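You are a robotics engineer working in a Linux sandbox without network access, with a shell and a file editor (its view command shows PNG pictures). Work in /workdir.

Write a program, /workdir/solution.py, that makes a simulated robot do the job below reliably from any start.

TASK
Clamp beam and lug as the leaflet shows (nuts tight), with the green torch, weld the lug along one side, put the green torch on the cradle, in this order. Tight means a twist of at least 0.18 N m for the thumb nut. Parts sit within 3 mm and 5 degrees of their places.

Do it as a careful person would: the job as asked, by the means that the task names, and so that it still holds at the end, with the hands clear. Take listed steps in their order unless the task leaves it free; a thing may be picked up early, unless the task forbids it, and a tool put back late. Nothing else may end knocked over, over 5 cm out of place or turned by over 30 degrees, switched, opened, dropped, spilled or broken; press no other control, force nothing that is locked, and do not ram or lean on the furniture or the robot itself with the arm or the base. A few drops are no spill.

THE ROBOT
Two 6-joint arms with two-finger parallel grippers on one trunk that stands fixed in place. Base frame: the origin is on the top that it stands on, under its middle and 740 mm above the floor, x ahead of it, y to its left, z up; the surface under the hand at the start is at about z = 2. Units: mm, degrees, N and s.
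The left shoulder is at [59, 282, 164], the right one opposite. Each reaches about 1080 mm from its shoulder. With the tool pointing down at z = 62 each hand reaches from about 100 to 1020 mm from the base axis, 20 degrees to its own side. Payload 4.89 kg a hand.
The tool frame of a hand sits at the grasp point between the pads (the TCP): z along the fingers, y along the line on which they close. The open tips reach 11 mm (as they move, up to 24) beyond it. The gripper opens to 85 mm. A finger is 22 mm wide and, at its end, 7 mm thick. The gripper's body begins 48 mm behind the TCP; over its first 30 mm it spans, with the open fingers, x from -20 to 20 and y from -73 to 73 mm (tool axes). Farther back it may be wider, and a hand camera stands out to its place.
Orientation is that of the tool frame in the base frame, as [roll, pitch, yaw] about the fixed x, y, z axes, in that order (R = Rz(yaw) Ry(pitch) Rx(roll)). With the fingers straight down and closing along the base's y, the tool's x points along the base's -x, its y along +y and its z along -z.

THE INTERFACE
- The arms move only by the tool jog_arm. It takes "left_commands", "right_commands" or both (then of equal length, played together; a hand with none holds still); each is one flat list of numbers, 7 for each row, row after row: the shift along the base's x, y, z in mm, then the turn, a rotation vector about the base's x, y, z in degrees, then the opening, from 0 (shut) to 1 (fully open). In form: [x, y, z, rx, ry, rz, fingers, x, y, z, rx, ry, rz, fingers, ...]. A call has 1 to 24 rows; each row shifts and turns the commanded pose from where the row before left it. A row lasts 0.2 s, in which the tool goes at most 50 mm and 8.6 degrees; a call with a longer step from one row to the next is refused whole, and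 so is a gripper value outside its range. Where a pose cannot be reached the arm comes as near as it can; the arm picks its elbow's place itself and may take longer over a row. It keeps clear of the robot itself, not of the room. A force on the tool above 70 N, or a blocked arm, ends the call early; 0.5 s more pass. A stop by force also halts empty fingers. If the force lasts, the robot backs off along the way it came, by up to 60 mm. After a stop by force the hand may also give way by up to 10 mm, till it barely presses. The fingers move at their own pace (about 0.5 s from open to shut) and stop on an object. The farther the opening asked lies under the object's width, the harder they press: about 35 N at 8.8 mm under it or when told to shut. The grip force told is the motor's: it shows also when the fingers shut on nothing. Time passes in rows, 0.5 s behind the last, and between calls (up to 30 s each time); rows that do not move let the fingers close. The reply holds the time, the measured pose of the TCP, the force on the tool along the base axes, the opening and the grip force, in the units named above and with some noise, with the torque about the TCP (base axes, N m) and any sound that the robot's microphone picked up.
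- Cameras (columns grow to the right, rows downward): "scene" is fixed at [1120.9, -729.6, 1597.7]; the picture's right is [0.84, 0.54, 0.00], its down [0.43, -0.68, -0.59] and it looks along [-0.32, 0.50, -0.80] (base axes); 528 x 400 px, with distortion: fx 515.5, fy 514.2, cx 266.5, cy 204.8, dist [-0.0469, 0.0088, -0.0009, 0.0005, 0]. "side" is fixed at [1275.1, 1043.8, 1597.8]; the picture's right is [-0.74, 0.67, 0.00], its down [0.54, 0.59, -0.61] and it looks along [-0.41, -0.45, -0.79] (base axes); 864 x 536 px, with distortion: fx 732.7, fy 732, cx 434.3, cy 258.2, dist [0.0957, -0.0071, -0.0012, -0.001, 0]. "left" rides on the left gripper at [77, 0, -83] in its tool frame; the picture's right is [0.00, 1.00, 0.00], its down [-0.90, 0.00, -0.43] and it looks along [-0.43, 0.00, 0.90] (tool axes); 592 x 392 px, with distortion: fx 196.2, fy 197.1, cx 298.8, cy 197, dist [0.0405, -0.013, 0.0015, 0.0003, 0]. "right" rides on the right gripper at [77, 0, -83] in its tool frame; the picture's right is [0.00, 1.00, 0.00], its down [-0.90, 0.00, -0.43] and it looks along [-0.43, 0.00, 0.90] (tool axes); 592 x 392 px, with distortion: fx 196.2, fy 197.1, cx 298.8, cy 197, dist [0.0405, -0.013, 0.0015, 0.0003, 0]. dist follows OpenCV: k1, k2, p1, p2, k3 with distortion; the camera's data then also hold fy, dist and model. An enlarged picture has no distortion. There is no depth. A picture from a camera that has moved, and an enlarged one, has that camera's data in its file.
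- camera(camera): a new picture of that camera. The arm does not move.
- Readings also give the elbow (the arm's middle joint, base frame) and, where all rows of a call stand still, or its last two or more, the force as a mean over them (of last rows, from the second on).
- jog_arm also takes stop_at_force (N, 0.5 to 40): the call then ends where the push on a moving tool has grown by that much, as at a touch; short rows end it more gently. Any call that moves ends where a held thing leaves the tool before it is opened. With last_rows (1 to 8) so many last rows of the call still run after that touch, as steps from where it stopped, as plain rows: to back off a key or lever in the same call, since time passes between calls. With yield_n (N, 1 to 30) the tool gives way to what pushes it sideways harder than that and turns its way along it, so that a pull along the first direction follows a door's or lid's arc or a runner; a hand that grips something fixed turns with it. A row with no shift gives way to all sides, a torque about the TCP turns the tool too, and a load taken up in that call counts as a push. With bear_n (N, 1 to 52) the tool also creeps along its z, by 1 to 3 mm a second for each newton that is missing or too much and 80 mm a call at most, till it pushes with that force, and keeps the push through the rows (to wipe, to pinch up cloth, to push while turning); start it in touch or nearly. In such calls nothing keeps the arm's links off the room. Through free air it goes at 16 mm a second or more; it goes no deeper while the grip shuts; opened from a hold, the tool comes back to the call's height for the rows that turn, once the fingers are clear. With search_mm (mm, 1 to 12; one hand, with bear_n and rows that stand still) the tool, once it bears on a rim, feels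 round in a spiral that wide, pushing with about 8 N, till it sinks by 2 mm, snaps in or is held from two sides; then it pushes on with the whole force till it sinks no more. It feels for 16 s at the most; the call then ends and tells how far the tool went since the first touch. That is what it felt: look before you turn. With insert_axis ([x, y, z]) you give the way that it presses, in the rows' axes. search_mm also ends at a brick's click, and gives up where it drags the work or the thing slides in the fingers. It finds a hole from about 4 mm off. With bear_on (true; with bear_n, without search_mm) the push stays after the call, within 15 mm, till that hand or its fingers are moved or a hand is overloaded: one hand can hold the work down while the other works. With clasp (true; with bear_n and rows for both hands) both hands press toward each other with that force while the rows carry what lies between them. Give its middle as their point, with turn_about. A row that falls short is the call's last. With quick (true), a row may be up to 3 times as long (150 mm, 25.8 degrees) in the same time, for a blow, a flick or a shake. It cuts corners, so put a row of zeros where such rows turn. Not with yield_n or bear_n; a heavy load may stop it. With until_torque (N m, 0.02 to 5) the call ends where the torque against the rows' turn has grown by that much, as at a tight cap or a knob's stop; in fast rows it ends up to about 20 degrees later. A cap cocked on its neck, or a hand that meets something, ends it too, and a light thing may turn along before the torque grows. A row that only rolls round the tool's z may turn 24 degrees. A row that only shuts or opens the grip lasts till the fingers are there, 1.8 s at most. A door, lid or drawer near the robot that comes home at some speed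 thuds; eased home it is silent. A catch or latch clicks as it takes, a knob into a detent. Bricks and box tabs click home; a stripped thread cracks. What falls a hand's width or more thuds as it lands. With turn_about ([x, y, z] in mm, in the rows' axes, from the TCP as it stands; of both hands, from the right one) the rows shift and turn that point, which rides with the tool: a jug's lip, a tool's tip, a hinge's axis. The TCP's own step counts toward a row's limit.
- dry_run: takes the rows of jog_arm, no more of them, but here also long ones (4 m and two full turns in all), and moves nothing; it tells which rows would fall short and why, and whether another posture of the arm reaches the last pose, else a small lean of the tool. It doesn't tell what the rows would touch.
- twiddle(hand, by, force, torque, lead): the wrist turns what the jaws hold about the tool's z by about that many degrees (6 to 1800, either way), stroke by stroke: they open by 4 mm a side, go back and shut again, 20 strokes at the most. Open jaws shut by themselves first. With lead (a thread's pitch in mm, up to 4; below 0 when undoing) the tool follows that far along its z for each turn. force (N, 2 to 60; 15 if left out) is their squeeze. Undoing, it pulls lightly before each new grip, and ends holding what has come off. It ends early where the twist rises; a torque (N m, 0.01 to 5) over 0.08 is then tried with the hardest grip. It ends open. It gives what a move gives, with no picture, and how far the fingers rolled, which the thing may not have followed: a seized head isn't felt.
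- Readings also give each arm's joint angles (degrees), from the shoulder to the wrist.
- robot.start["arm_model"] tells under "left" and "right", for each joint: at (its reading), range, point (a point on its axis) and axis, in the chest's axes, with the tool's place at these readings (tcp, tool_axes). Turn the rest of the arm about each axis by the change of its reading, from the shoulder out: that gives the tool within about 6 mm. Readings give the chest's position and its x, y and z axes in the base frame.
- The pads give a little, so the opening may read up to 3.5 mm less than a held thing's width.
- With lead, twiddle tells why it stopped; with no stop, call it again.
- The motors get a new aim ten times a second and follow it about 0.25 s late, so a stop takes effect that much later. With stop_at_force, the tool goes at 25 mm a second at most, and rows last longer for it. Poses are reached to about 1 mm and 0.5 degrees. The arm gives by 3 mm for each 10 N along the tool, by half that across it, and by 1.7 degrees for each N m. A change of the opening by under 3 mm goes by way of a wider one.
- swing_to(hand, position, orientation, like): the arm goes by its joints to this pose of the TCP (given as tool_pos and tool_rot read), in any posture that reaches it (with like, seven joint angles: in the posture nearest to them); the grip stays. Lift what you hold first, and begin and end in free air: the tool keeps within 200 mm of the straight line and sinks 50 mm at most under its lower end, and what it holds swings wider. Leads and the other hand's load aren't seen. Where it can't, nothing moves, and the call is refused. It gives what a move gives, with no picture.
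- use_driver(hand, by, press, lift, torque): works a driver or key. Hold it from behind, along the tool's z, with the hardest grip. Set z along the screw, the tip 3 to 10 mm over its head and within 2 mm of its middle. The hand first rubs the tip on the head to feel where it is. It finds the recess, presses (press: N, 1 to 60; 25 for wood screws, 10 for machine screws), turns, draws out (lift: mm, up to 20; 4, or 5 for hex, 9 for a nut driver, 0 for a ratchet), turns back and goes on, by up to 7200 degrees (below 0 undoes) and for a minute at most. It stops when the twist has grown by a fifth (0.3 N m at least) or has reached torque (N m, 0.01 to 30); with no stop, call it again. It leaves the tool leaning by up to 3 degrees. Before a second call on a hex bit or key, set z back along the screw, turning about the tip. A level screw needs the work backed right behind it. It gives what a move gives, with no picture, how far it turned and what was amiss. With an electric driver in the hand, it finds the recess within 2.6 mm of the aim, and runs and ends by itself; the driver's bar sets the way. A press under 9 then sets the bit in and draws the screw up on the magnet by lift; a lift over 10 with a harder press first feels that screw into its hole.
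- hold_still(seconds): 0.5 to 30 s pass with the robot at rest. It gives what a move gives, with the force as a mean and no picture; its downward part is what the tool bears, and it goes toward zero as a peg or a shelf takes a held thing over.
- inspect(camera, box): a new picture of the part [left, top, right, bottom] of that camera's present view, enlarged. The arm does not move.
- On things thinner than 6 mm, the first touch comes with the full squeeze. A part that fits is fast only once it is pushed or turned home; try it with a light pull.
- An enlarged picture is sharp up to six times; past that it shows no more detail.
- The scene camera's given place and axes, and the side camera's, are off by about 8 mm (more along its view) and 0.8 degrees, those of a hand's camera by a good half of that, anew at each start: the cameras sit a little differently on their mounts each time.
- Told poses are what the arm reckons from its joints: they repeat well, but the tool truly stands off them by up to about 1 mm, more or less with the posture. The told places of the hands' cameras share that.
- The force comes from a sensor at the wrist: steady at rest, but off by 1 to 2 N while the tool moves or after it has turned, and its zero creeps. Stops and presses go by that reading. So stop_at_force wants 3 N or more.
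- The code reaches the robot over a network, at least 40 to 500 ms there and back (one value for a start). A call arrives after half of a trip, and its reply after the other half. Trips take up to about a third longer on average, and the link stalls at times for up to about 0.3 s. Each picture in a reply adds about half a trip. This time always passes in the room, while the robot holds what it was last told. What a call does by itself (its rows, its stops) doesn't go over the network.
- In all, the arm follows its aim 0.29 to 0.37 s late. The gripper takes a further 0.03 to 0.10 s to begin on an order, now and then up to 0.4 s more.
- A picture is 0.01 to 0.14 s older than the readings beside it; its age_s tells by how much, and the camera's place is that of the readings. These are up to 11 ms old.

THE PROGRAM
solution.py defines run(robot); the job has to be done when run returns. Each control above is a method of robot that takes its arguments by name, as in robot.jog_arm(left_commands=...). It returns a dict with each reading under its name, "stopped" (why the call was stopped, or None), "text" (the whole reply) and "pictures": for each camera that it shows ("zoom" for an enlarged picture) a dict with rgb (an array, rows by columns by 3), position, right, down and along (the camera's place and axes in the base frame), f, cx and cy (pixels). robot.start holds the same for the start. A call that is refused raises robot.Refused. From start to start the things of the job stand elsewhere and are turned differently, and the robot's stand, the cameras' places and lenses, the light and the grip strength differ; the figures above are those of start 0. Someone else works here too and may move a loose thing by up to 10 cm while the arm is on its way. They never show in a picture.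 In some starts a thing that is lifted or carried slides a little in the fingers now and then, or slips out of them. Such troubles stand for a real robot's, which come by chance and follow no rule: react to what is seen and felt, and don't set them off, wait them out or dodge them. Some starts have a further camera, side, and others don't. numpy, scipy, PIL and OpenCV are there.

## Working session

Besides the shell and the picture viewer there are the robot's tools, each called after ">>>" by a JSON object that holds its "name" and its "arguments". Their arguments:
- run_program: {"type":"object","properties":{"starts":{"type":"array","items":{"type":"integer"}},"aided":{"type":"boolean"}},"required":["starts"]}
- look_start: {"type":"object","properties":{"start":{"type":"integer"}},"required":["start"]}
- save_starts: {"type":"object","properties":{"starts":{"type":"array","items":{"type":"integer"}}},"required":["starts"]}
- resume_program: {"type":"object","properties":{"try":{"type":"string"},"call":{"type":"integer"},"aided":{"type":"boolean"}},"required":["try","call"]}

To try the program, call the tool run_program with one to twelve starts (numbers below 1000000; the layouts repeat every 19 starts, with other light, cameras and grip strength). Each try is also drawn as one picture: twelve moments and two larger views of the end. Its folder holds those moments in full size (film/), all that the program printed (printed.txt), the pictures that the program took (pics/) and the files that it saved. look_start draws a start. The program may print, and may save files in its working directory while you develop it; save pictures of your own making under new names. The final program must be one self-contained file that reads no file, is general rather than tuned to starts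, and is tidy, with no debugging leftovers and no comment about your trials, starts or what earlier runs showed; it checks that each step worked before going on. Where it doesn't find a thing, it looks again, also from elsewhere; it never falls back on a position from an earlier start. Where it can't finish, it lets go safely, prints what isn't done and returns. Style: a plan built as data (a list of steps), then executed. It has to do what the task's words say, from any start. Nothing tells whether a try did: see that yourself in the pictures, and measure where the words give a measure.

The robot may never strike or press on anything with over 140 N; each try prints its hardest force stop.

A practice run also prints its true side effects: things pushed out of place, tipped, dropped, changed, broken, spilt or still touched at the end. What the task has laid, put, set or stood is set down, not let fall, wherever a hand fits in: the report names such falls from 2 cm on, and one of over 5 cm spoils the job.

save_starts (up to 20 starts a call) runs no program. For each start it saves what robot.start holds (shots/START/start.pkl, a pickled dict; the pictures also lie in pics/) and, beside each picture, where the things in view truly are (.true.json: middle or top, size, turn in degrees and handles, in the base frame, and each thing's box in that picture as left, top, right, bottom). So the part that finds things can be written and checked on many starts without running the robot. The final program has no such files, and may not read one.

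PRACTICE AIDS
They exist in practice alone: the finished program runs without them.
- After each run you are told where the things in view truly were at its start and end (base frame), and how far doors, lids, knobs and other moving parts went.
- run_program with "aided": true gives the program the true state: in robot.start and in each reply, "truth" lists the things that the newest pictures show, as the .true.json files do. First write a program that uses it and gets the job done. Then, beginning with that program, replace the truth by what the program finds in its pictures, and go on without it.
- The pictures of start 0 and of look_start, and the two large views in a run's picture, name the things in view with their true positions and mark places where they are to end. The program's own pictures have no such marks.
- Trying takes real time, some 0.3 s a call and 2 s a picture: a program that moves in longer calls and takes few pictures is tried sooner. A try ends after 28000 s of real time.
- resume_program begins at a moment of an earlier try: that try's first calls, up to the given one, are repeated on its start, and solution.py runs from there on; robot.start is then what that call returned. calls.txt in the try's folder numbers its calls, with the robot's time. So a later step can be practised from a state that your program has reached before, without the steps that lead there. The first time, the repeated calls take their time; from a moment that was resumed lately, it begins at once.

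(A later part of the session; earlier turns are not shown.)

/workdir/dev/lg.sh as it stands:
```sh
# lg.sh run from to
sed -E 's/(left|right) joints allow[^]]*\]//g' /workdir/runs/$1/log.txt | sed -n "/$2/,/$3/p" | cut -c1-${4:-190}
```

>>> {"name": "run_program", "arguments": {"starts": [76,77,78,79,81,82,83,84,85,89,90,93]}}

```text
start 76: the program ran to its end; ended at 1309 s after 672 calls; force stops 0; side effects: none; picture: runs/020_start76/film.png
truly, at the start (base frame, mm): beam shoe middle [377.0, 31.0, 30.0], turned -69.0 degrees; forked strap middle [589.0, -181.0, 30.0], turned 104.0 degrees; beam shoe middle [649.0, 154.0, 30.0], turned -83.0 degrees; forked strap middle [667.0, -41.0, 30.0], turned 172.0 degrees; narrow beam middle [673.0, 254.0, 40.0], turned 107.0 degrees; lifting lug middle [390.0, 510.0, 49.0], turned 90.0 degrees; thumb nut middle [655.0, 498.0, 9.0], turned -53.0 degrees; thumb nut middle [572.0, 469.0, 9.0], turned 76.0 degrees; green torch middle [553.0, 582.0, 63.0], turned 115.0 degrees; cradle top [553.0, 582.0, 69.0], turned 115.0 degrees; leaflet middle [214.0, -113.0, 133.0], turned 87.0 degrees; green torch trigger middle [551.0, 602.0, 85.0], slid to -0.0 (shut 0.0, open 5.0)
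truly, at the end (base frame, mm): beam shoe middle [490.0, 144.0, 89.0], turned -91.0 degrees; forked strap middle [490.0, 171.0, 151.0], turned -90.0 degrees; beam shoe middle [490.0, 356.0, 89.0], turned 90.0 degrees; forked strap middle [490.0, 329.0, 151.0], turned 90.0 degrees; narrow beam middle [490.0, 250.0, 92.0], turned 90.0 degrees; lifting lug middle [490.0, 251.0, 173.0], turned -90.0 degrees; thumb nut middle [490.0, 130.0, 149.0], turned -20.0 degrees; thumb nut middle [490.0, 370.0, 149.0], turned 44.0 degrees; green torch middle [553.0, 582.0, 63.0], turned 115.0 degrees; cradle top [553.0, 582.0, 69.0], turned 115.0 degrees; leaflet middle [214.0, -113.0, 133.0], turned 87.0 degrees; weld card middle [201.0, 333.0, 84.0], turned 90.0 degrees
truly, parts that move: green torch trigger slides from 0 (shut) to 5 (open) mm: -0 at the start, -0 to 5 on the way, -0 at the end; bench welder switch turns from 0 (shut) to 90 (open) degrees: 90 at the start, 90 to 90 on the way, 90 at the end
stand the first shoe in its ringed holes: the shoe slipped out of the fingers

start 77: the program ran to its end; ended at 928 s after 509 calls; force stops 0; side effects: none; picture: runs/020_start77/film.png
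truly, at the start (base frame, mm): beam shoe middle [596.0, -191.0, 59.0], turned 103.0 degrees; forked strap middle [474.0, -102.0, 47.0], turned -83.0 degrees; beam shoe middle [675.0, -179.0, 54.0], turned -176.0 degrees; forked strap middle [376.0, 45.0, 24.0], turned -29.0 degrees; narrow beam middle [644.0, 142.0, 40.0], turned 108.0 degrees; lifting lug middle [390.0, 510.0, 49.0], turned 90.0 degrees; thumb nut middle [683.0, 303.0, 9.0], turned -129.0 degrees; thumb nut middle [707.0, 404.0, 9.0], turned 6.0 degrees; green torch middle [553.0, 582.0, 63.0], turned 115.0 degrees; cradle top [553.0, 582.0, 69.0], turned 115.0 degrees; weld card middle [191.0, 330.0, 84.0], turned 90.0 degrees; leaflet middle [173.0, -66.0, 133.0], turned 85.0 degrees
truly, at the end (base frame, mm): beam shoe middle [490.0, 356.0, 89.0], turned 90.0 degrees; forked strap middle [490.0, 329.0, 151.0], turned 90.0 degrees; beam shoe middle [490.0, 144.0, 89.0], turned -90.0 degrees; forked strap middle [490.0, 171.0, 151.0], turned -90.0 degrees; narrow beam middle [490.0, 251.0, 92.0], turned 90.0 degrees; lifting lug middle [490.0, 250.0, 173.0], turned -90.0 degrees; thumb nut middle [490.0, 370.0, 149.0], turned -53.0 degrees; thumb nut middle [490.0, 130.0, 149.0], turned 56.0 degrees; green torch middle [553.0, 582.0, 63.0], turned 115.0 degrees; cradle top [553.0, 582.0, 69.0], turned 115.0 degrees; weld card middle [200.0, 336.0, 84.0], turned 90.0 degrees; leaflet middle [173.0, -66.0, 133.0], turned 85.0 degrees
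truly, parts that move: green torch trigger slides from 0 (shut) to 5 (open) mm: -0 at the start, -0 to 5 on the way, -0 at the end; bench welder switch turns from 0 (shut) to 90 (open) degrees: 90 at the start, 90 to 90 on the way, 90 at the end

start 78: the program ran to its end; ended at 1017 s after 610 calls; force stops 0; side effects: none; picture: runs/020_start78/film.png
truly, at the start (base frame, mm): beam shoe middle [619.0, -331.0, 30.0], turned -148.0 degrees; forked strap middle [365.0, 12.0, 24.0], turned -88.0 degrees; beam shoe middle [409.0, -149.0, 59.0], turned 39.0 degrees; forked strap middle [652.0, -63.0, 24.0], turned -12.0 degrees; narrow beam middle [632.0, 192.0, 40.0], turned 90.0 degrees; lifting lug middle [390.0, 410.0, 49.0], turned 90.0 degrees; thumb nut middle [711.0, 336.0, 9.0], turned 136.0 degrees; thumb nut middle [650.0, 351.0, 9.0], turned -50.0 degrees; green torch middle [553.0, 482.0, 63.0], turned 115.0 degrees; cradle top [553.0, 482.0, 69.0], turned 115.0 degrees; weld card middle [191.0, 230.0, 84.0], turned 90.0 degrees; leaflet middle [187.0, -142.0, 133.0], turned 90.0 degrees; green torch trigger middle [551.0, 502.0, 85.0], slid to -0.0 (shut 0.0, open 5.0); bench welder switch middle [296.0, 682.0, 188.0], turned to 90.0 degrees (shut 0.0, open 90.0)
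truly, at the end (base frame, mm): beam shoe middle [490.0, 256.0, 89.0], turned 90.0 degrees; forked strap middle [490.0, 230.0, 151.0], turned 90.0 degrees; beam shoe middle [490.0, 44.0, 89.0], turned -91.0 degrees; forked strap middle [490.0, 71.0, 151.0], turned -91.0 degrees; narrow beam middle [490.0, 150.0, 92.0], turned 90.0 degrees; lifting lug middle [490.0, 150.0, 173.0], turned -90.0 degrees; thumb nut middle [490.0, 30.0, 149.0], turned 174.0 degrees; thumb nut middle [490.0, 270.0, 149.0], turned 19.0 degrees; green torch middle [553.0, 483.0, 63.0], turned 115.0 degrees; cradle top [553.0, 482.0, 69.0], turned 115.0 degrees; leaflet middle [187.0, -142.0, 133.0], turned 90.0 degrees; weld card middle [198.0, 237.0, 84.0], turned 88.0 degrees
truly, parts that move: green torch trigger slides from 0 (shut) to 5 (open) mm: -0 at the start, -0 to 5 on the way, -0 at the end; bench welder switch turns from 0 (shut) to 90 (open) degrees: 90 at the start, 90 to 90 on the way, 90 at the end

start 79: the program ran to its end; ended at 1006 s after 574 calls; force stops 0; side effects: none; picture: runs/020_start79/film.png
truly, at the start (base frame, mm): beam shoe middle [610.0, -119.0, 61.0], turned 90.0 degrees; forked strap middle [395.0, -105.0, 24.0], turned -113.0 degrees; beam shoe middle [614.0, 105.0, 33.0], turned -160.0 degrees; forked strap middle [539.0, -123.0, 47.0], turned -92.0 degrees; narrow beam middle [669.0, 273.0, 40.0], turned -107.0 degrees; lifting lug middle [390.0, 510.0, 49.0], turned 90.0 degrees; thumb nut middle [695.0, 109.0, 9.0], turned 125.0 degrees; thumb nut middle [554.0, 479.0, 9.0], turned 109.0 degrees; green torch middle [553.0, 582.0, 63.0], turned 115.0 degrees; cradle top [553.0, 582.0, 69.0], turned 115.0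 degrees; leaflet middle [197.0, -92.0, 133.0], turned 101.0 degrees; green torch trigger middle [551.0, 602.0, 85.0], slid to -0.0 (shut 0.0, open 5.0)
truly, at the end (base frame, mm): beam shoe middle [490.0, 144.0, 89.0], turned -90.0 degrees; forked strap middle [489.0, 171.0, 151.0], turned -89.0 degrees; beam shoe middle [490.0, 356.0, 89.0], turned 89.0 degrees; forked strap middle [490.0, 330.0, 151.0], turned 90.0 degrees; narrow beam middle [489.0, 250.0, 92.0], turned 90.0 degrees; lifting lug middle [489.0, 250.0, 173.0], turned -90.0 degrees; thumb nut middle [490.0, 130.0, 149.0], turned -172.0 degrees; thumb nut middle [490.0, 370.0, 149.0], turned 161.0 degrees; green torch middle [553.0, 584.0, 63.0], turned 115.0 degrees; cradle top [553.0, 582.0, 69.0], turned 115.0 degrees; weld card middle [200.0, 335.0, 84.0], turned 90.0 degrees; leaflet middle [197.0, -92.0, 133.0], turned 101.0 degrees
truly, parts that move: green torch trigger slides from 0 (shut) to 5 (open) mm: -0 at the start, -0 to 5 on the way, -0 at the end; bench welder switch turns from 0 (shut) to 90 (open) degrees: 90 at the start, 90 to 90 on the way, 90 at the end
screw the first nut tight: the nut slipped out of the fingers

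start 81: the program ran to its end; ended at 1150 s after 565 calls; force stops 0; side effects: none; picture: runs/020_start81/film.png
truly, at the start (base frame, mm): beam shoe middle [681.0, -14.0, 59.0], turned -151.0 degrees; forked strap middle [635.0, -152.0, 33.0], turned -32.0 degrees; beam shoe middle [421.0, 27.0, 30.0], turned -152.0 degrees; forked strap middle [552.0, -32.0, 47.0], turned -23.0 degrees; narrow beam middle [697.0, 254.0, 40.0], turned -96.0 degrees; lifting lug middle [390.0, 510.0, 49.0], turned 90.0 degrees; thumb nut middle [637.0, 446.0, 9.0], turned -50.0 degrees; thumb nut middle [713.0, 578.0, 9.0], turned -36.0 degrees; green torch middle [553.0, 582.0, 63.0], turned 115.0 degrees; cradle top [553.0, 582.0, 69.0], turned 115.0 degrees; leaflet middle [205.0, -67.0, 133.0], turned 88.0 degrees; green torch trigger middle [551.0, 602.0, 85.0], slid to -0.0 (shut 0.0, open 5.0)
truly, at the end (base frame, mm): beam shoe middle [490.0, 144.0, 89.0], turned -90.0 degrees; forked strap middle [490.0, 329.0, 151.0], turned 90.0 degrees; beam shoe middle [490.0, 356.0, 89.0], turned 91.0 degrees; forked strap middle [490.0, 171.0, 151.0], turned -90.0 degrees; narrow beam middle [490.0, 250.0, 92.0], turned 90.0 degrees; lifting lug middle [490.0, 250.0, 173.0], turned -90.0 degrees; thumb nut middle [490.0, 130.0, 149.0], turned -20.0 degrees; thumb nut middle [490.0, 370.0, 149.0], turned 32.0 degrees; green torch middle [553.0, 582.0, 63.0], turned 115.0 degrees; cradle top [553.0, 582.0, 69.0], turned 115.0 degrees; weld card middle [199.0, 339.0, 84.0], turned 90.0 degrees; leaflet middle [205.0, -67.0, 133.0], turned 88.0 degrees
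truly, parts that move: green torch trigger slides from 0 (shut) to 5 (open) mm: -0 at the start, -0 to 5 on the way, -0 at the end; bench welder switch turns from 0 (shut) to 90 (open) degrees: 90 at the start, 90 to 90 on the way, 90 at the end

start 82: the program ran to its end; ended at 924 s after 499 calls; force stops 0; side effects: none; picture: runs/020_start82/film.png
truly, at the start (base frame, mm): beam shoe middle [687.0, -134.0, 59.0], turned 136.0 degrees; forked strap middle [544.0, -111.0, 47.0], turned -168.0 degrees; beam shoe middle [680.0, 28.0, 59.0], turned -150.0 degrees; forked strap middle [403.0, 1.0, 24.0], turned 84.0 degrees; narrow beam middle [641.0, 244.0, 40.0], turned 94.0 degrees; lifting lug middle [390.0, 510.0, 49.0], turned 90.0 degrees; thumb nut middle [563.0, 451.0, 9.0], turned 12.0 degrees; thumb nut middle [660.0, 481.0, 9.0], turned -175.0 degrees; green torch middle [553.0, 582.0, 63.0], turned 115.0 degrees; cradle top [553.0, 582.0, 69.0], turned 115.0 degrees; weld card middle [191.0, 330.0, 84.0], turned 90.0 degrees; leaflet middle [196.0, -66.0, 133.0], turned 95.0 degrees
truly, at the end (base frame, mm): beam shoe middle [490.0, 144.0, 89.0], turned -91.0 degrees; forked strap middle [490.0, 171.0, 151.0], turned -91.0 degrees; beam shoe middle [490.0, 356.0, 89.0], turned 90.0 degrees; forked strap middle [489.0, 328.0, 151.0], turned 90.0 degrees; narrow beam middle [489.0, 250.0, 92.0], turned 90.0 degrees; lifting lug middle [490.0, 250.0, 173.0], turned -90.0 degrees; thumb nut middle [490.0, 370.0, 149.0], turned 4.0 degrees; thumb nut middle [490.0, 130.0, 149.0], turned -142.0 degrees; green torch middle [553.0, 582.0, 63.0], turned 115.0 degrees; cradle top [553.0, 582.0, 69.0], turned 115.0 degrees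; weld card middle [200.0, 334.0, 84.0], turned 90.0 degrees; leaflet middle [196.0, -66.0, 133.0], turned 95.0 degrees
truly, parts that move: green torch trigger slides from 0 (shut) to 5 (open) mm: -0 at the start, -0 to 5 on the way, -0 at the end; bench welder switch turns from 0 (shut) to 90 (open) degrees: 90 at the start, 90 to 90 on the way, 90 at the end

start 83: the program ran to its end; ended at 1347 s after 652 calls; force stops 0; side effects: none; picture: runs/020_start83/film.png
truly, at the start (base frame, mm): beam shoe middle [397.0, -168.0, 30.0], turned -76.0 degrees; forked strap middle [356.0, 257.0, 24.0], turned -88.0 degrees; beam shoe middle [610.0, -84.0, 61.0], turned 90.0 degrees; forked strap middle [470.0, -94.0, 47.0], turned 90.0 degrees; narrow beam middle [663.0, 68.0, 40.0], turned 86.0 degrees; lifting lug middle [390.0, 460.0, 49.0], turned 90.0 degrees; thumb nut middle [460.0, 479.0, 9.0], turned 17.0 degrees; thumb nut middle [642.0, 347.0, 9.0], turned 116.0 degrees; green torch middle [553.0, 532.0, 63.0], turned 115.0 degrees; cradle top [553.0, 532.0, 69.0], turned 115.0 degrees; green torch trigger middle [551.0, 552.0, 85.0], slid to -0.0 (shut 0.0, open 5.0)
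truly, at the end (base frame, mm): beam shoe middle [490.0, 306.0, 89.0], turned 90.0 degrees; forked strap middle [490.0, 121.0, 151.0], turned -90.0 degrees; beam shoe middle [490.0, 94.0, 89.0], turned -91.0 degrees; forked strap middle [490.0, 279.0, 151.0], turned 90.0 degrees; narrow beam middle [490.0, 200.0, 92.0], turned 90.0 degrees; lifting lug middle [490.0, 201.0, 173.0], turned -90.0 degrees; thumb nut middle [490.0, 320.0, 149.0], turned 134.0 degrees; thumb nut middle [489.0, 80.0, 149.0], turned 166.0 degrees; green torch middle [553.0, 532.0, 63.0], turned 115.0 degrees; cradle top [553.0, 532.0, 69.0], turned 115.0 degrees; weld card middle [199.0, 284.0, 84.0], turned 90.0 degrees; leaflet middle [180.0, -118.0, 133.0], turned 92.0 degrees
truly, parts that move: green torch trigger slides from 0 (shut) to 5 (open) mm: -0 at the start, -0 to 5 on the way, -0 at the end; bench welder switch turns from 0 (shut) to 90 (open) degrees: 90 at the start, 90 to 90 on the way, 90 at the end

start 84: the program ran to its end; ended at 1410 s after 760 calls; force stops 0; side effects: none; picture: runs/020_start84/film.png
truly, at the start (base frame, mm): beam shoe middle [683.0, -189.0, 30.0], turned 75.0 degrees; forked strap middle [564.0, -200.0, 23.0], turned -126.0 degrees; beam shoe middle [628.0, 98.0, 30.0], turned -83.0 degrees; forked strap middle [302.0, 342.0, 24.0], turned -23.0 degrees; narrow beam middle [660.0, 259.0, 40.0], turned 103.0 degrees; lifting lug middle [390.0, 510.0, 49.0], turned 90.0 degrees; thumb nut middle [677.0, 416.0, 9.0], turned 48.0 degrees; thumb nut middle [701.0, 526.0, 9.0], turned -162.0 degrees; green torch middle [553.0, 582.0, 63.0], turned 115.0 degrees; cradle top [553.0, 582.0, 69.0], turned 115.0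 degrees; weld card middle [191.0, 330.0, 84.0], turned 90.0 degrees; leaflet middle [215.0, -102.0, 133.0], turned 91.0 degrees
truly, at the end (base frame, mm): beam shoe middle [490.0, 144.0, 89.0], turned -91.0 degrees; forked strap middle [490.0, 329.0, 151.0], turned 90.0 degrees; beam shoe middle [490.0, 356.0, 89.0], turned 90.0 degrees; forked strap middle [490.0, 171.0, 151.0], turned -90.0 degrees; narrow beam middle [490.0, 250.0, 92.0], turned 90.0 degrees; lifting lug middle [490.0, 250.0, 173.0], turned -90.0 degrees; thumb nut middle [490.0, 130.0, 149.0], turned 82.0 degrees; thumb nut middle [490.0, 370.0, 149.0], turned -94.0 degrees; green torch middle [553.0, 583.0, 63.0], turned 115.0 degrees; cradle top [553.0, 582.0, 69.0], turned 115.0 degrees; leaflet middle [215.0, -102.0, 133.0], turned 91.0 degrees; weld card middle [200.0, 332.0, 84.0], turned 90.0 degrees
truly, parts that move: green torch trigger slides from 0 (shut) to 5 (open) mm: -0 at the start, -0 to 5 on the way, -0 at the end; bench welder switch turns from 0 (shut) to 90 (open) degrees: 90 at the start, 90 to 90 on the way, 90 at the end
screw the first nut tight: the fingers missed the nut

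start 85: the program ran to its end; ended at 915 s after 510 calls; force stops 0; side effects: none; picture: runs/020_start85/film.png
truly, at the start (base frame, mm): beam shoe middle [591.0, -198.0, 59.0], turned 136.0 degrees; forked strap middle [702.0, -94.0, 24.0], turned 103.0 degrees; beam shoe middle [652.0, 33.0, 59.0], turned -84.0 degrees; forked strap middle [423.0, -90.0, 32.0], turned 179.0 degrees; narrow beam middle [668.0, 291.0, 40.0], turned 70.0 degrees; lifting lug middle [390.0, 510.0, 49.0], turned 90.0 degrees; thumb nut middle [508.0, 476.0, 9.0], turned -123.0 degrees; thumb nut middle [584.0, 451.0, 9.0], turned 63.0 degrees; green torch middle [553.0, 582.0, 63.0], turned 115.0 degrees; cradle top [553.0, 582.0, 69.0], turned 115.0 degrees; leaflet middle [198.0, -45.0, 133.0], turned 79.0 degrees; green torch trigger middle [551.0, 602.0, 85.0], slid to -0.0 (shut 0.0, open 5.0)
truly, at the end (base frame, mm): beam shoe middle [490.0, 144.0, 89.0], turned -91.0 degrees; forked strap middle [490.0, 171.0, 151.0], turned -91.0 degrees; beam shoe middle [490.0, 356.0, 89.0], turned 90.0 degrees; forked strap middle [490.0, 329.0, 151.0], turned 90.0 degrees; narrow beam middle [489.0, 250.0, 92.0], turned -90.0 degrees; lifting lug middle [490.0, 249.0, 173.0], turned -90.0 degrees; thumb nut middle [490.0, 370.0, 149.0], turned -58.0 degrees; thumb nut middle [490.0, 130.0, 149.0], turned 41.0 degrees; green torch middle [553.0, 583.0, 63.0], turned 115.0 degrees; cradle top [553.0, 582.0, 69.0], turned 115.0 degrees; weld card middle [201.0, 333.0, 84.0], turned 90.0 degrees; leaflet middle [198.0, -45.0, 133.0], turned 79.0 degrees
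truly, parts that move: green torch trigger slides from 0 (shut) to 5 (open) mm: -0 at the start, -0 to 5 on the way, -0 at the end; bench welder switch turns from 0 (shut) to 90 (open) degrees: 90 at the start, 90 to 90 on the way, 90 at the end

start 89: the program ran to its end; ended at 1160 s after 647 calls; force stops 0; side effects: none; picture: runs/020_start89/film.png
truly, at the start (base frame, mm): beam shoe middle [731.0, -278.0, 30.0], turned 146.0 degrees; forked strap middle [686.0, -132.0, 24.0], turned -88.0 degrees; beam shoe middle [703.0, 12.0, 30.0], turned 118.0 degrees; forked strap middle [404.0, -115.0, 24.0], turned 122.0 degrees; narrow beam middle [679.0, 244.0, 40.0], turned -77.0 degrees; lifting lug middle [390.0, 460.0, 49.0], turned 90.0 degrees; thumb nut middle [627.0, 399.0, 9.0], turned -77.0 degrees; thumb nut middle [381.0, 581.0, 9.0], turned -38.0 degrees; green torch middle [553.0, 532.0, 63.0], turned 115.0 degrees; cradle top [553.0, 532.0, 69.0], turned 115.0 degrees; leaflet middle [210.0, -99.0, 133.0], turned 82.0 degrees; green torch trigger middle [551.0, 552.0, 85.0], slid to -0.0 (shut 0.0, open 5.0); weld card middle [191.0, 280.0, 84.0], turned 90.0 degrees
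truly, at the end (base frame, mm): beam shoe middle [490.0, 94.0, 89.0], turned -91.0 degrees; forked strap middle [490.0, 121.0, 151.0], turned -90.0 degrees; beam shoe middle [490.0, 306.0, 89.0], turned 90.0 degrees; forked strap middle [490.0, 279.0, 151.0], turned 90.0 degrees; narrow beam middle [490.0, 200.0, 92.0], turned -90.0 degrees; lifting lug middle [490.0, 200.0, 173.0], turned -90.0 degrees; thumb nut middle [490.0, 80.0, 149.0], turned -33.0 degrees; thumb nut middle [490.0, 320.0, 149.0], turned -17.0 degrees; green torch middle [554.0, 533.0, 63.0], turned 115.0 degrees; cradle top [553.0, 532.0, 69.0], turned 115.0 degrees; leaflet middle [210.0, -99.0, 133.0], turned 82.0 degrees; weld card middle [200.0, 279.0, 84.0], turned 90.0 degrees
truly, parts that move: green torch trigger slides from 0 (shut) to 5 (open) mm: -0 at the start, -0 to 5 on the way, -0 at the end; bench welder switch turns from 0 (shut) to 90 (open) degrees: 90 at the start, 90 to 90 on the way, 90 at the end

start 90: the program ran to its end; ended at 1247 s after 634 calls; force stops 0; side effects: none; picture: runs/020_start90/film.png
truly, at the start (base frame, mm): beam shoe middle [692.0, -17.0, 59.0], turned 107.0 degrees; forked strap middle [388.0, -17.0, 24.0], turned 113.0 degrees; beam shoe middle [673.0, -78.0, 41.0], turned 153.0 degrees; forked strap middle [528.0, -27.0, 47.0], turned -9.0 degrees; narrow beam middle [657.0, 252.0, 40.0], turned 98.0 degrees; lifting lug middle [390.0, 510.0, 49.0], turned 90.0 degrees; thumb nut middle [657.0, 105.0, 9.0], turned 157.0 degrees; thumb nut middle [617.0, 464.0, 9.0], turned -177.0 degrees; green torch middle [553.0, 582.0, 63.0], turned 115.0 degrees; cradle top [553.0, 582.0, 69.0], turned 115.0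 degrees; green torch trigger middle [551.0, 602.0, 85.0], slid to -0.0 (shut 0.0, open 5.0); leaflet middle [208.0, -101.0, 133.0], turned 88.0 degrees
truly, at the end (base frame, mm): beam shoe middle [490.0, 144.0, 89.0], turned -91.0 degrees; forked strap middle [490.0, 170.0, 151.0], turned -90.0 degrees; beam shoe middle [490.0, 356.0, 89.0], turned 89.0 degrees; forked strap middle [491.0, 328.0, 151.0], turned 91.0 degrees; narrow beam middle [490.0, 250.0, 92.0], turned 90.0 degrees; lifting lug middle [491.0, 250.0, 173.0], turned -90.0 degrees; thumb nut middle [490.0, 130.0, 149.0], turned -126.0 degrees; thumb nut middle [490.0, 370.0, 149.0], turned -88.0 degrees; green torch middle [553.0, 582.0, 63.0], turned 115.0 degrees; cradle top [553.0, 582.0, 69.0], turned 115.0 degrees; leaflet middle [208.0, -101.0, 133.0], turned 88.0 degrees; weld card middle [199.0, 334.0, 84.0], turned 90.0 degrees
truly, parts that move: green torch trigger slides from 0 (shut) to 5 (open) mm: -0 at the start, -0 to 5 on the way, -0 at the end; bench welder switch turns from 0 (shut) to 90 (open) degrees: 90 at the start, 90 to 90 on the way, 90 at the end
screw the second nut tight: the nut does not go down into its place

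start 93: the program ran to its end; ended at 1865 s after 1078 calls; force stops 0; side effects: none; picture: runs/020_start93/film.png
truly, at the start (base frame, mm): beam shoe middle [723.0, -21.0, 30.0], turned 178.0 degrees; forked strap middle [693.0, -148.0, 24.0], turned -104.0 degrees; beam shoe middle [610.0, -84.0, 61.0], turned 90.0 degrees; forked strap middle [389.0, -153.0, 24.0], turned 69.0 degrees; narrow beam middle [684.0, 197.0, 40.0], turned 110.0 degrees; lifting lug middle [390.0, 460.0, 49.0], turned 90.0 degrees; thumb nut middle [659.0, 354.0, 9.0], turned 34.0 degrees; thumb nut middle [462.0, 500.0, 9.0], turned 179.0 degrees; green torch middle [553.0, 532.0, 63.0], turned 115.0 degrees; cradle top [553.0, 532.0, 69.0], turned 115.0 degrees; green torch trigger middle [551.0, 552.0, 85.0], slid to -0.0 (shut 0.0, open 5.0); leaflet middle [189.0, -130.0, 133.0], turned 96.0 degrees
truly, at the end (base frame, mm): beam shoe middle [490.0, 306.0, 89.0], turned 90.0 degrees; forked strap middle [490.0, 121.0, 151.0], turned -91.0 degrees; beam shoe middle [490.0, 94.0, 89.0], turned -90.0 degrees; forked strap middle [490.0, 279.0, 151.0], turned 90.0 degrees; narrow beam middle [490.0, 200.0, 92.0], turned 90.0 degrees; lifting lug middle [490.0, 199.0, 173.0], turned -89.0 degrees; thumb nut middle [490.0, 80.0, 149.0], turned 84.0 degrees; thumb nut middle [490.0, 320.0, 149.0], turned -48.0 degrees; green torch middle [553.0, 531.0, 63.0], turned 115.0 degrees; cradle top [553.0, 532.0, 69.0], turned 115.0 degrees; leaflet middle [189.0, -130.0, 133.0], turned 96.0 degrees; weld card middle [201.0, 275.0, 84.0], turned 90.0 degrees
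truly, parts that move: green torch trigger slides from 0 (shut) to 5 (open) mm: -0 at the start, -0 to 5 on the way, -0 at the end; bench welder switch turns from 0 (shut) to 90 (open) degrees: 90 at the start, 90 to 90 on the way, 90 at the end
put the first strap on its stud: the strap slipped out of the fingers
put the second strap on its stud: the strap slipped out of the fingers
screw the second nut tight: the nut slipped out of the fingers
screw the second nut tight: the nut slipped out of the fingers
screw the second nut tight: the nut slipped out of the fingers
set the lug into the forks: the lug slipped out of the fingers
```

```bash
cd /workdir; grep -H -E "SEAM|^END" runs/020_*/log.txt | sed 's/runs.020_//; s/.log.txt//' | tr -s ' ' | paste - - - | cut -c1-200; sh dev/lg.sh 020_start90 7 7 190 | head -90
```

```text
start76: SEAM74 [-30 -25 -20 -15 -10 -5 0 5 10 15 20 25 30]	start76: SEAM79 []	start76:END call 672 1874s
start77: SEAM55 [-25 -20 -15 -10 -5 0 5 10 15 20 25 30]	start77: SEAM60 []	start77:END call 509 1458s
start78: SEAM65 [-30 -25 -20 -15 -10 -5 0 5 10 15 20 25]	start78: SEAM70 []	start78:END call 610 1594s
start79: SEAM61 [-30 -25 -20 -15 -10 -5 0 5 10 15 20 25]	start79: SEAM65 []	start79:END call 574 1551s
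start81: SEAM62 [-30 -25 -20 -15 -10 -5 0 5 10 15 20 25 30]	start81: SEAM66 []	start81:END call 565 1619s
start82: SEAM54 [-30 -25 -20 -15 -10 -5 0 5 10 15 20 25 30]	start82: SEAM58 []	start82:END call 499 1438s
start83: SEAM71 [-30 -25 -20 -15 -10 -5 0 5 10 15 20 25 30]	start83: SEAM75 []	start83:END call 652 1904s
start84: SEAM82 [-30 -25 -20 -15 -10 -5 0 5 10 15 20 25 30]	start84: SEAM86 []	start84:END call 760 1933s
start85: SEAM56 [-30 -25 -20 -15 -10 -5 0 5 10 15 20 25 30]	start85: SEAM60 []	start85:END call 510 1440s
start89: SEAM69 [-30 -25 -20 -15 -10 -5 0 5 10 15 20 25 30]	start89: SEAM74 []	start89:END call 647 1705s
start90: SEAM79 [-30 -25 -20 -15 -10 -5 0 5 10 15 20 25 30]	start90: SEAM84 []	start90:END call 634 1844s
start93: SEAM117 [-30 -25 -20 -15 -10 -5 0 5 10 15 20 25 30]	start93: SEAM122 []	start93:END call 1078 2962s
  1 3.3s park/travel r [319.2 -277.4 447.7] e[0.4 -0.4 -0.7] F[-0.6 0.3 -0.5] T[-0.03 -0.1 -0.03] o85.2 g0.0
  2 6.5s park/travel l [318.4 276.2 448.2] e[-0.4 -0.6 -0.2] F[0.3 0.8 0.0] T[-0.12 0.04 -0.01] o85.2 g0.1
  9 11.1s tour/set_fingers l [318.7 276.3 448.1] e[-0.1 -0.4 -0.3] F[0.5 0.7 0.0] T[-0.1 0.06 -0.01] o85.2 g0.1
  10 15.0s tour/travel l [540.0 380.1 289.9] e[0.0 0.1 -0.1] F[1.7 -1.7 3.3] T[0.08 0.24 0.03] o85.2 g0.1
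  15 26.7s tour/travel l [530.1 400.7 370.2] e[0.1 0.7 0.2] F[-1.2 1.6 -2.8] T[0.12 -0.05 0.11] o85.2 g0.0
  17 30.2s tour/travel l [589.8 270.6 290.0] e[-0.2 0.6 0.0] F[-1.3 2.0 -3.9] T[-0.26 -0.16 0.12] o85.2 g0.0
  19 36.6s park/travel l [318.8 276.8 448.8] e[-0.0 0.0 0.4] F[0.9 0.0 0.0] T[0.01 0.12 0.01] o85.2 g0.1
  20 37.8s tour/set_fingers r [319.5 -277.2 447.7] e[0.6 -0.2 -0.6] F[-0.6 0.1 -0.6] T[0.0 -0.1 -0.02] o85.2 g0.1
  21 41.7s tour/travel r [540.1 -150.4 299.5] e[0.1 -0.4 -0.5] F[-1.6 1.9 2.1] T[-0.3 -0.16 0.05] o85.2 g0.1
  23 46.3s tour/travel r [545.0 -140.7 299.8] e[-0.2 -0.2 0.0] F[-0.1 -0.1 -0.2] T[0.02 -0.02 0.0] o85.2 g0.0
  24 50.2s tour/travel r [550.6 -130.2 299.3] e[0.6 -0.2 -0.7] F[1.4 -1.8 -2.1] T[0.26 0.13 -0.05] o85.2 g0.1
  26 53.4s tour/travel r [499.9 130.1 289.1] e[-0.1 0.1 -0.9] F[0.3 -1.5 -3.5] T[0.41 -0.03 -0.06] o85.2 g0.1
  28 56.9s tour/travel r [589.9 69.7 289.7] e[-0.1 -0.3 -0.3] F[0.9 -2.3 -3.9] T[0.47 0.1 -0.08] o85.2 g0.1
  30 62.8s park/travel r [319.5 -277.2 448.2] e[0.7 -0.2 -0.2] F[-0.4 0.4 -0.4] T[-0.04 -0.08 -0.02] o85.2 g0.0
 find leaflet True 14 views [ 202.9 -101.8    0. ] h-2.1 t0.0 0.69/1724 1s
 find card True 14 views [186.8 331.2   0. ] h-0.3 t0.0 0.87/1459 2s
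 find board True 14 views [543.5 -75.6   0. ] h-0.1 t0.0 0.68/3293 1s
 find holder True 14 views [389.1 509.3   0. ] h89.9 t0.0 0.62/2817 2s
 find cradle True 14 views [582.5 596.3   0. ] h25.2 t0.0 0.59/4530 2s
 find beam True 14 views [655.9 251.1   0.2] h98.1 t0.1 0.73/3238 2s
 find shoe True 14 views [690.3 -22.7  12.8] h-72.6 t2.6 0.66/2206 10s
 find shoe True 14 views [714.  -99.5  34.9] h-27.3 t74.9 0.69/2420 13s
 find strap True 14 views [369.8  23.1  12.6] h-67.3 t9.8 0.70/3412 7s
 find strap True 14 views [567.6 -34.3  28.1] h170.7 t0.3 0.71/3429 4s
 find nut True 14 views [656.6 104.7   0. ] h-1.2 t0.0 0.91/715 1s
 find nut True 14 views [616.1 463.3   0. ] h-9.7 t0.0 0.87/751 1s
 find lug True 14 views [389.  509.9   7.7] h90.1 t0.2 0.68/1496 0s
 find torch True 14 views [525.2 568.8  85.8] h-155.1 t0.9 0.60/3858 1s
 B1 leaflet 0.67/1314 card 0.81/961 beam 0.73/2120 shoe 0.68/1405 shoe 0.67/1572 strap 0.66/2129 strap 0.69/2203 nut 0.88/454 nut 0.86/379 lug 0.69/785 torch 0.57/1877
 B2 leaflet 0.68/1309 card 0.82/945 beam 0.74/2120 shoe 0.69/1463 shoe 0.69/1590 strap 0.66/2129 strap 0.70/2203 nut 0.87/454 nut 0.87/379 lug 0.67/785 torch 0.57/1886
 PLAN shoe [691. -17.  60.] left w30  to [489.  149.7  42. ] h90.0 t0.0 cost 0.2 (0.0 0.1) lean 3 0 1s
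  37 98.9s take/set_fingers l [319.0 276.8 448.7] e[0.2 0.0 0.2] F[0.4 0.4 -0.3] T[-0.06 0.04 0.0] o48.5 g0.0
  38 103.1s take/travel l [691.2 -6.1 157.3] e[-0.3 0.1 0.1] F[1.4 -0.3 2.5] T[0.02 0.21 -0.04] o48.5 g0.0
 M3 shoe True [690.5 -23.1  12.6] h-72.6 t2.6 moved [ 0.17 -0.47 -0.2 ] [-0.18 -0.02 -0.02] sc 0.85/360 ri 0.82/188 le 0.89/335 si 0.83/347
  44 108.6s take/move l [691.2 -5.7 157.4] e[-0.4 0.5 0.5] F[1.6 -0.6 2.5] T[0.06 0.23 -0.03] o48.5 g0.1
  46 114.9s take/feel_to l [687.9 -5.0 87.2] e[-0.5 1.1 0.2] F[0.1 -0.6 0.7] T[0.08 0.0 -0.01] o48.5 g0.2
  47 116.3s take/set_fingers l [687.8 -4.8 87.2] e[-0.5 1.1 0.2] F[0.4 0.5 0.8] T[0.1 0.08 0.0] o29.9 g27.8
  48 119.4s take/move l [687.1 -4.9 141.9] e[-0.7 -0.1 -0.3] F[0.3 -0.3 -4.3] T[0.06 0.06 -0.03] o29.9 g27.8
  49 120.8s measure/measure l [687.2 -4.9 141.8] e[0.0 0.0 0.0] F[0.0 -0.4 -4.2] T[0.08 0.01 -0.03] o29.9 g27.8
 M4 shoe True [688.9 -23.2  67.4] h-72.5 t2.7 moved [-0.41 -1.26 -0.03] [-0.04  0.22  0.11] sc 0.82/319 ri 0.77/161 le 0.85/219 si 0.77/338
  54 128.1s lower/travel l [598.4 64.1 165.8] e[-0.6 0.4 -0.4] F[-0.7 0.7 -6.6] T[-0.07 -0.11 0.03] o29.9 g28.1
  55 132.6s lower/travel l [487.7 130.4 160.0] e[-0.6 -0.3 -0.1] F[-1.9 1.6 -9.1] T[-0.22 -0.34 0.08] o29.9 g27.6
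  56 134.0s measure/measure l [487.8 130.3 160.0] e[0.0 0.0 0.0] F[-1.7 1.9 -9.0] T[-0.27 -0.32 0.08] o29.9 g27.9
 M5 shoe True [486.9 148.9  85.7] h89.8 t0.3 moved [-1.47 -0.14  0.  ] [ 0.07  0.13 -0.23] sc 0.77/265 ri 0.81/271 le 0.75/216 si 0.73/277
  61 138.5s line_up/move l [490.0 130.5 134.6] e[0.1 -0.2 -0.6] F[-2.4 2.0 -8.4] T[-0.3 -0.41 0.08] o29.9 g27.4
  62 139.8s measure/measure l [490.0 130.5 134.8] e[0.0 0.0 0.0] F[-2.5 2.2 -8.6] T[-0.33 -0.43 0.08] o29.9 g27.7
 M6 shoe True [489.  149.3  60.5] h89.8 t0.3 moved [-0.06  0.22  0.21] [-0.04 -0.02  0.05] sc 0.79/257 ri 0.85/266 le 0.79/213 si 0.78/272
  67 144.1s lower/move l [489.9 130.6 132.0] e[-0.0 0.1 -0.2] F[-2.0 1.8 -9.1] T[-0.27 -0.36 0.07] o29.9 g27.6
  68 145.4s lower/feel_to l [489.9 130.6 132.1] e[0.0 0.0 0.0] F[-2.1 1.9 -8.8] T[-0.29 -0.38 0.09] o29.9 g27.0
  69 149.4s lower/feel_to l [489.7 130.6 116.8] e[-0.2 0.1 3.1] F[0.5 0.5 -2.5] T[0.01 0.0 0.0] o29.9 g27.9 stopped in row 14 (left hand): the force on the tool changed by as much as was ask
  70 150.9s let_go/set_fingers l [489.8 130.5 116.9] e[0.1 -0.1 0.1] F[0.2 0.0 0.4] T[0.0 0.03 0.0] o85.2 g0.1
  71 153.7s let_go/withdraw l [489.2 130.5 186.6] e[-0.7 -0.2 -0.2] F[0.1 0.0 -0.5] T[0.02 0.02 -0.01] o85.2 g0.1
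 M7 shoe True [488.7 149.4  42.4] h89.8 t0.2 moved [-0.02 -0.25 -0.21] [0.23 0.   0.08] sc 0.83/315 ri 0.87/314 le 0.83/335 si 0.79/315
STEP 2 stand the second shoe in its ringed holes (call 76, 411s)
  77 161.8s park/travel l [318.4 277.0 448.7] e[-0.4 0.2 0.3] F[2.0 -1.4 2.3] T[0.19 0.35 -0.02] o85.2 g0.2
 B8 leaflet 0.68/1310 card 0.81/945 beam 0.75/2120 shoe 0.69/1953 shoe 0.63/1608 strap 0.63/2129 strap 0.68/2203 nut 0.86/454 nut 0.84/379 lug 0.68/785 torch 0.55/1886
 PLAN shoe [672. -78.  41.] right w30  to [489.1 349.7  42. ] h-90.0 t0.0 cost 1.7 (1.0 0.6) lean 40 35 1s
  84 168.0s take/set_fingers r [319.7 -277.1 448.2] e[0.8 -0.1 -0.2] F[-0.9 0.7 -0.8] T[-0.1 -0.14 -0.02] o47.9 g0.2
  85 173.6s take/travel r [611.8 -47.0 100.2] e[-0.1 0.2 0.2] F[2.6 -3.6 -2.3] T[0.35 -0.01 0.17] o47.9 g0.1
 M9 shoe True [714.2 -99.7  35. ] h-27.5 t74.8 moved [ 0.14 -0.23  0.15] [0.11 0.08 0.04] sc 0.83/384 ri 0.84/319 si 0.82/377
  90 178.5s take/move r [612.0 -47.3 100.4] e[-0.1 0.4 -0.0] F[2.7 -3.0 -2.1] T[0.28 0.01 0.13] o47.9 g0.1
  92 185.0s take/feel_to r [652.2 -68.0 46.1] e[0.2 -0.0 -0.5] F[-0.2 0.2 0.2] T[-0.01 0.01 -0.02] o47.9 g0.1
  93 187.0s take/set_fingers r [652.1 -67.9 46.3] e[0.1 0.1 -0.2] F[-0.2 0.5 0.4] T[-0.03 0.0 -0.05] o29.9 g27.6
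  94 190.2s take/move r [652.1 -67.9 100.7] e[0.0 0.0 -0.6] F[0.2 0.3 -4.1] T[0.02 0.14 -0.05] o29.9 g27.8
  95 191.7s measure/measure r [651.8 -67.4 101.1] e[0.0 0.0 0.0] F[-0.8 0.5 -4.3] T[0.01 0.02 -0.04] o29.9 g28.0
 M10 shoe True [713.5 -99.6  90.1] h-25.9 t75.0 moved [-0.69  0.13  1.11] [-0.18 -0.24  0.14] sc 0.85/350 ri 0.84/259 si 0.81/342
  99 197.4s lower/travel r [617.8 138.7 173.3] e[-0.2 0.7 -0.4] F[-2.1 1.2 -5.8] T[-0.08 -0.29 -0.16] o29.9 g27.9
  100 201.2s lower/travel r [489.3 357.6 156.6] e[-0.4 0.4 0.6] F[-3.5 2.5 -5.0] T[-0.22 -0.35 -0.36] o29.9 g27.9
  101 202.5s measure/measure r [489.3 357.5 156.7] e[0.0 0.0 0.0] F[-3.5 2.9 -5.2] T[-0.24 -0.35 -0.35] o29.9 g27.6
 M11 shoe True [487.9 349.9  85.6] h-89.9 t0.4 moved [-0.84  0.04 -1.01] [-0.05  0.24  0.07] sc 0.78/233 ri 0.84/261 le 0.75/264 si 0.75/221
  106 207.2s line_up/move r [488.9 357.1 132.2] e[-1.4 0.2 0.0] F[-3.2 2.4 -5.1] T[-0.2 -0.31 -0.32] o29.9 g27.7
  107 208.5s measure/measure r [489.7 356.7 132.3] e[0.0 0.0 0.0] F[-3.4 2.4 -5.1] T[-0.19 -0.35 -0.36] o29.9 g27.7
 M12 shoe True [488.6 349.1  60.8] h-90.1 t0.3 moved [ 1.08 -0.4  -0.24] [ 0.03 -0.04 -0.1 ] sc 0.81/231 ri 0.82/260 le 0.81/259 si 0.76/221
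  112 213.0s lower/move r [489.7 356.9 129.5] e[-0.4 -0.0 -0.0] F[-3.4 2.6 -5.7] T[-0.16 -0.36 -0.35] o29.9 g27.9
  113 214.4s lower/feel_to r [489.7 356.9 129.5] e[0.0 0.0 0.0] F[-3.8 2.7 -5.7] T[-0.19 -0.4 -0.38] o29.9 g27.5
  114 218.2s lower/feel_to r [490.0 357.1 113.6] e[-0.1 0.2 2.6] F[0.5 0.3 2.4] T[-0.09 0.07 0.04] o29.9 g27.9
  115 220.6s let_go/set_fingers r [490.0 357.3 113.7] e[-0.1 0.4 2.3] F[0.0 -0.2 0.0] T[0.01 0.0 0.01] o84.8 g0.0
  116 223.5s let_go/withdraw r [489.7 316.9 170.2] e[-0.2 0.2 -0.6] F[0.1 -0.1 -0.6] T[0.06 0.03 -0.03] o84.8 g0.1
 M13 shoe True [488.9 349.8  42.2] h-90.0 t0.1 moved [-0.06  0.04  0.14] [ 0.13 -0.02  0.05] sc 0.86/290 ri 0.87/319 le 0.78/334 si 0.87/285
  122 232.2s park/travel r [318.3 -276.1 447.8] e[-0.5 0.9 -0.6] F[-0.1 1.2 3.1] T[-0.19 0.15 0.02] o84.8 g0.0
 B14 leaflet 0.67/1311 card 0.82/945 beam 0.74/2120 shoe 0.71/1953 shoe 0.75/1883 strap 0.66/2129 strap 0.70/2203 nut 0.90/454 nut 0.87/379 lug 0.70/697 torch 0.58/1886
 PLAN beam [656. 251.  40.] left w46  to [489.  249.7  52. ] h-90.0 t0.0 cost 0.3 (0.1 0.2) lean 0 0 0s
  129 237.8s take/set_fingers l [318.5 276.9 448.6] e[-0.3 0.1 0.1] F[0.7 -1.0 2.8] T[0.14 0.2 -0.02] o64.4 g0.0
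  130 241.7s take/travel l [656.5 250.7 144.2] e[0.5 -0.3 -0.2] F[2.4 -2.2 5.8] T[0.3 0.42 -0.1] o64.4 g0.0
 M15 beam True [656.1 251.2  -0.1] h-82.0 t0.1 moved [ 0.23  0.1  -0.24] [-0.05  0.02 -0.09] sc 0.70/366 ri 0.89/360 le 0.77/111 si 0.77/368
  136 247.4s take/move l [656.2 250.8 144.4] e[-0.1 -0.4 0.3] F[2.5 -2.2 5.7] T[0.29 0.42 -0.1] o64.4 g0.1
  138 253.8s take/feel_to l [656.6 250.9 74.1] e[0.4 -0.3 -0.0] F[0.2 0.0 -0.2] T[-0.01 0.03 0.0] o64.4 g0.1
  139 255.7s take/set_fingers l [656.7 251.0 74.4] e[0.4 -0.2 0.3] F[-0.3 0.5 2.4] T[-0.06 0.1 0.0] o45.6 g27.7
  140 258.8s take/move l [655.8 250.9 128.6] e[-0.9 -0.1 -0.8] F[0.2 0.0 -12.6] T[0.0 0.02 -0.01] o45.6 g27.8
  141 260.1s measure/measure l [655.7 250.9 128.5] e[0.0 0.0 0.0] F[0.3 -0.2 -12.6] T[0.02 0.05 -0.02] o45.6 g27.8
```

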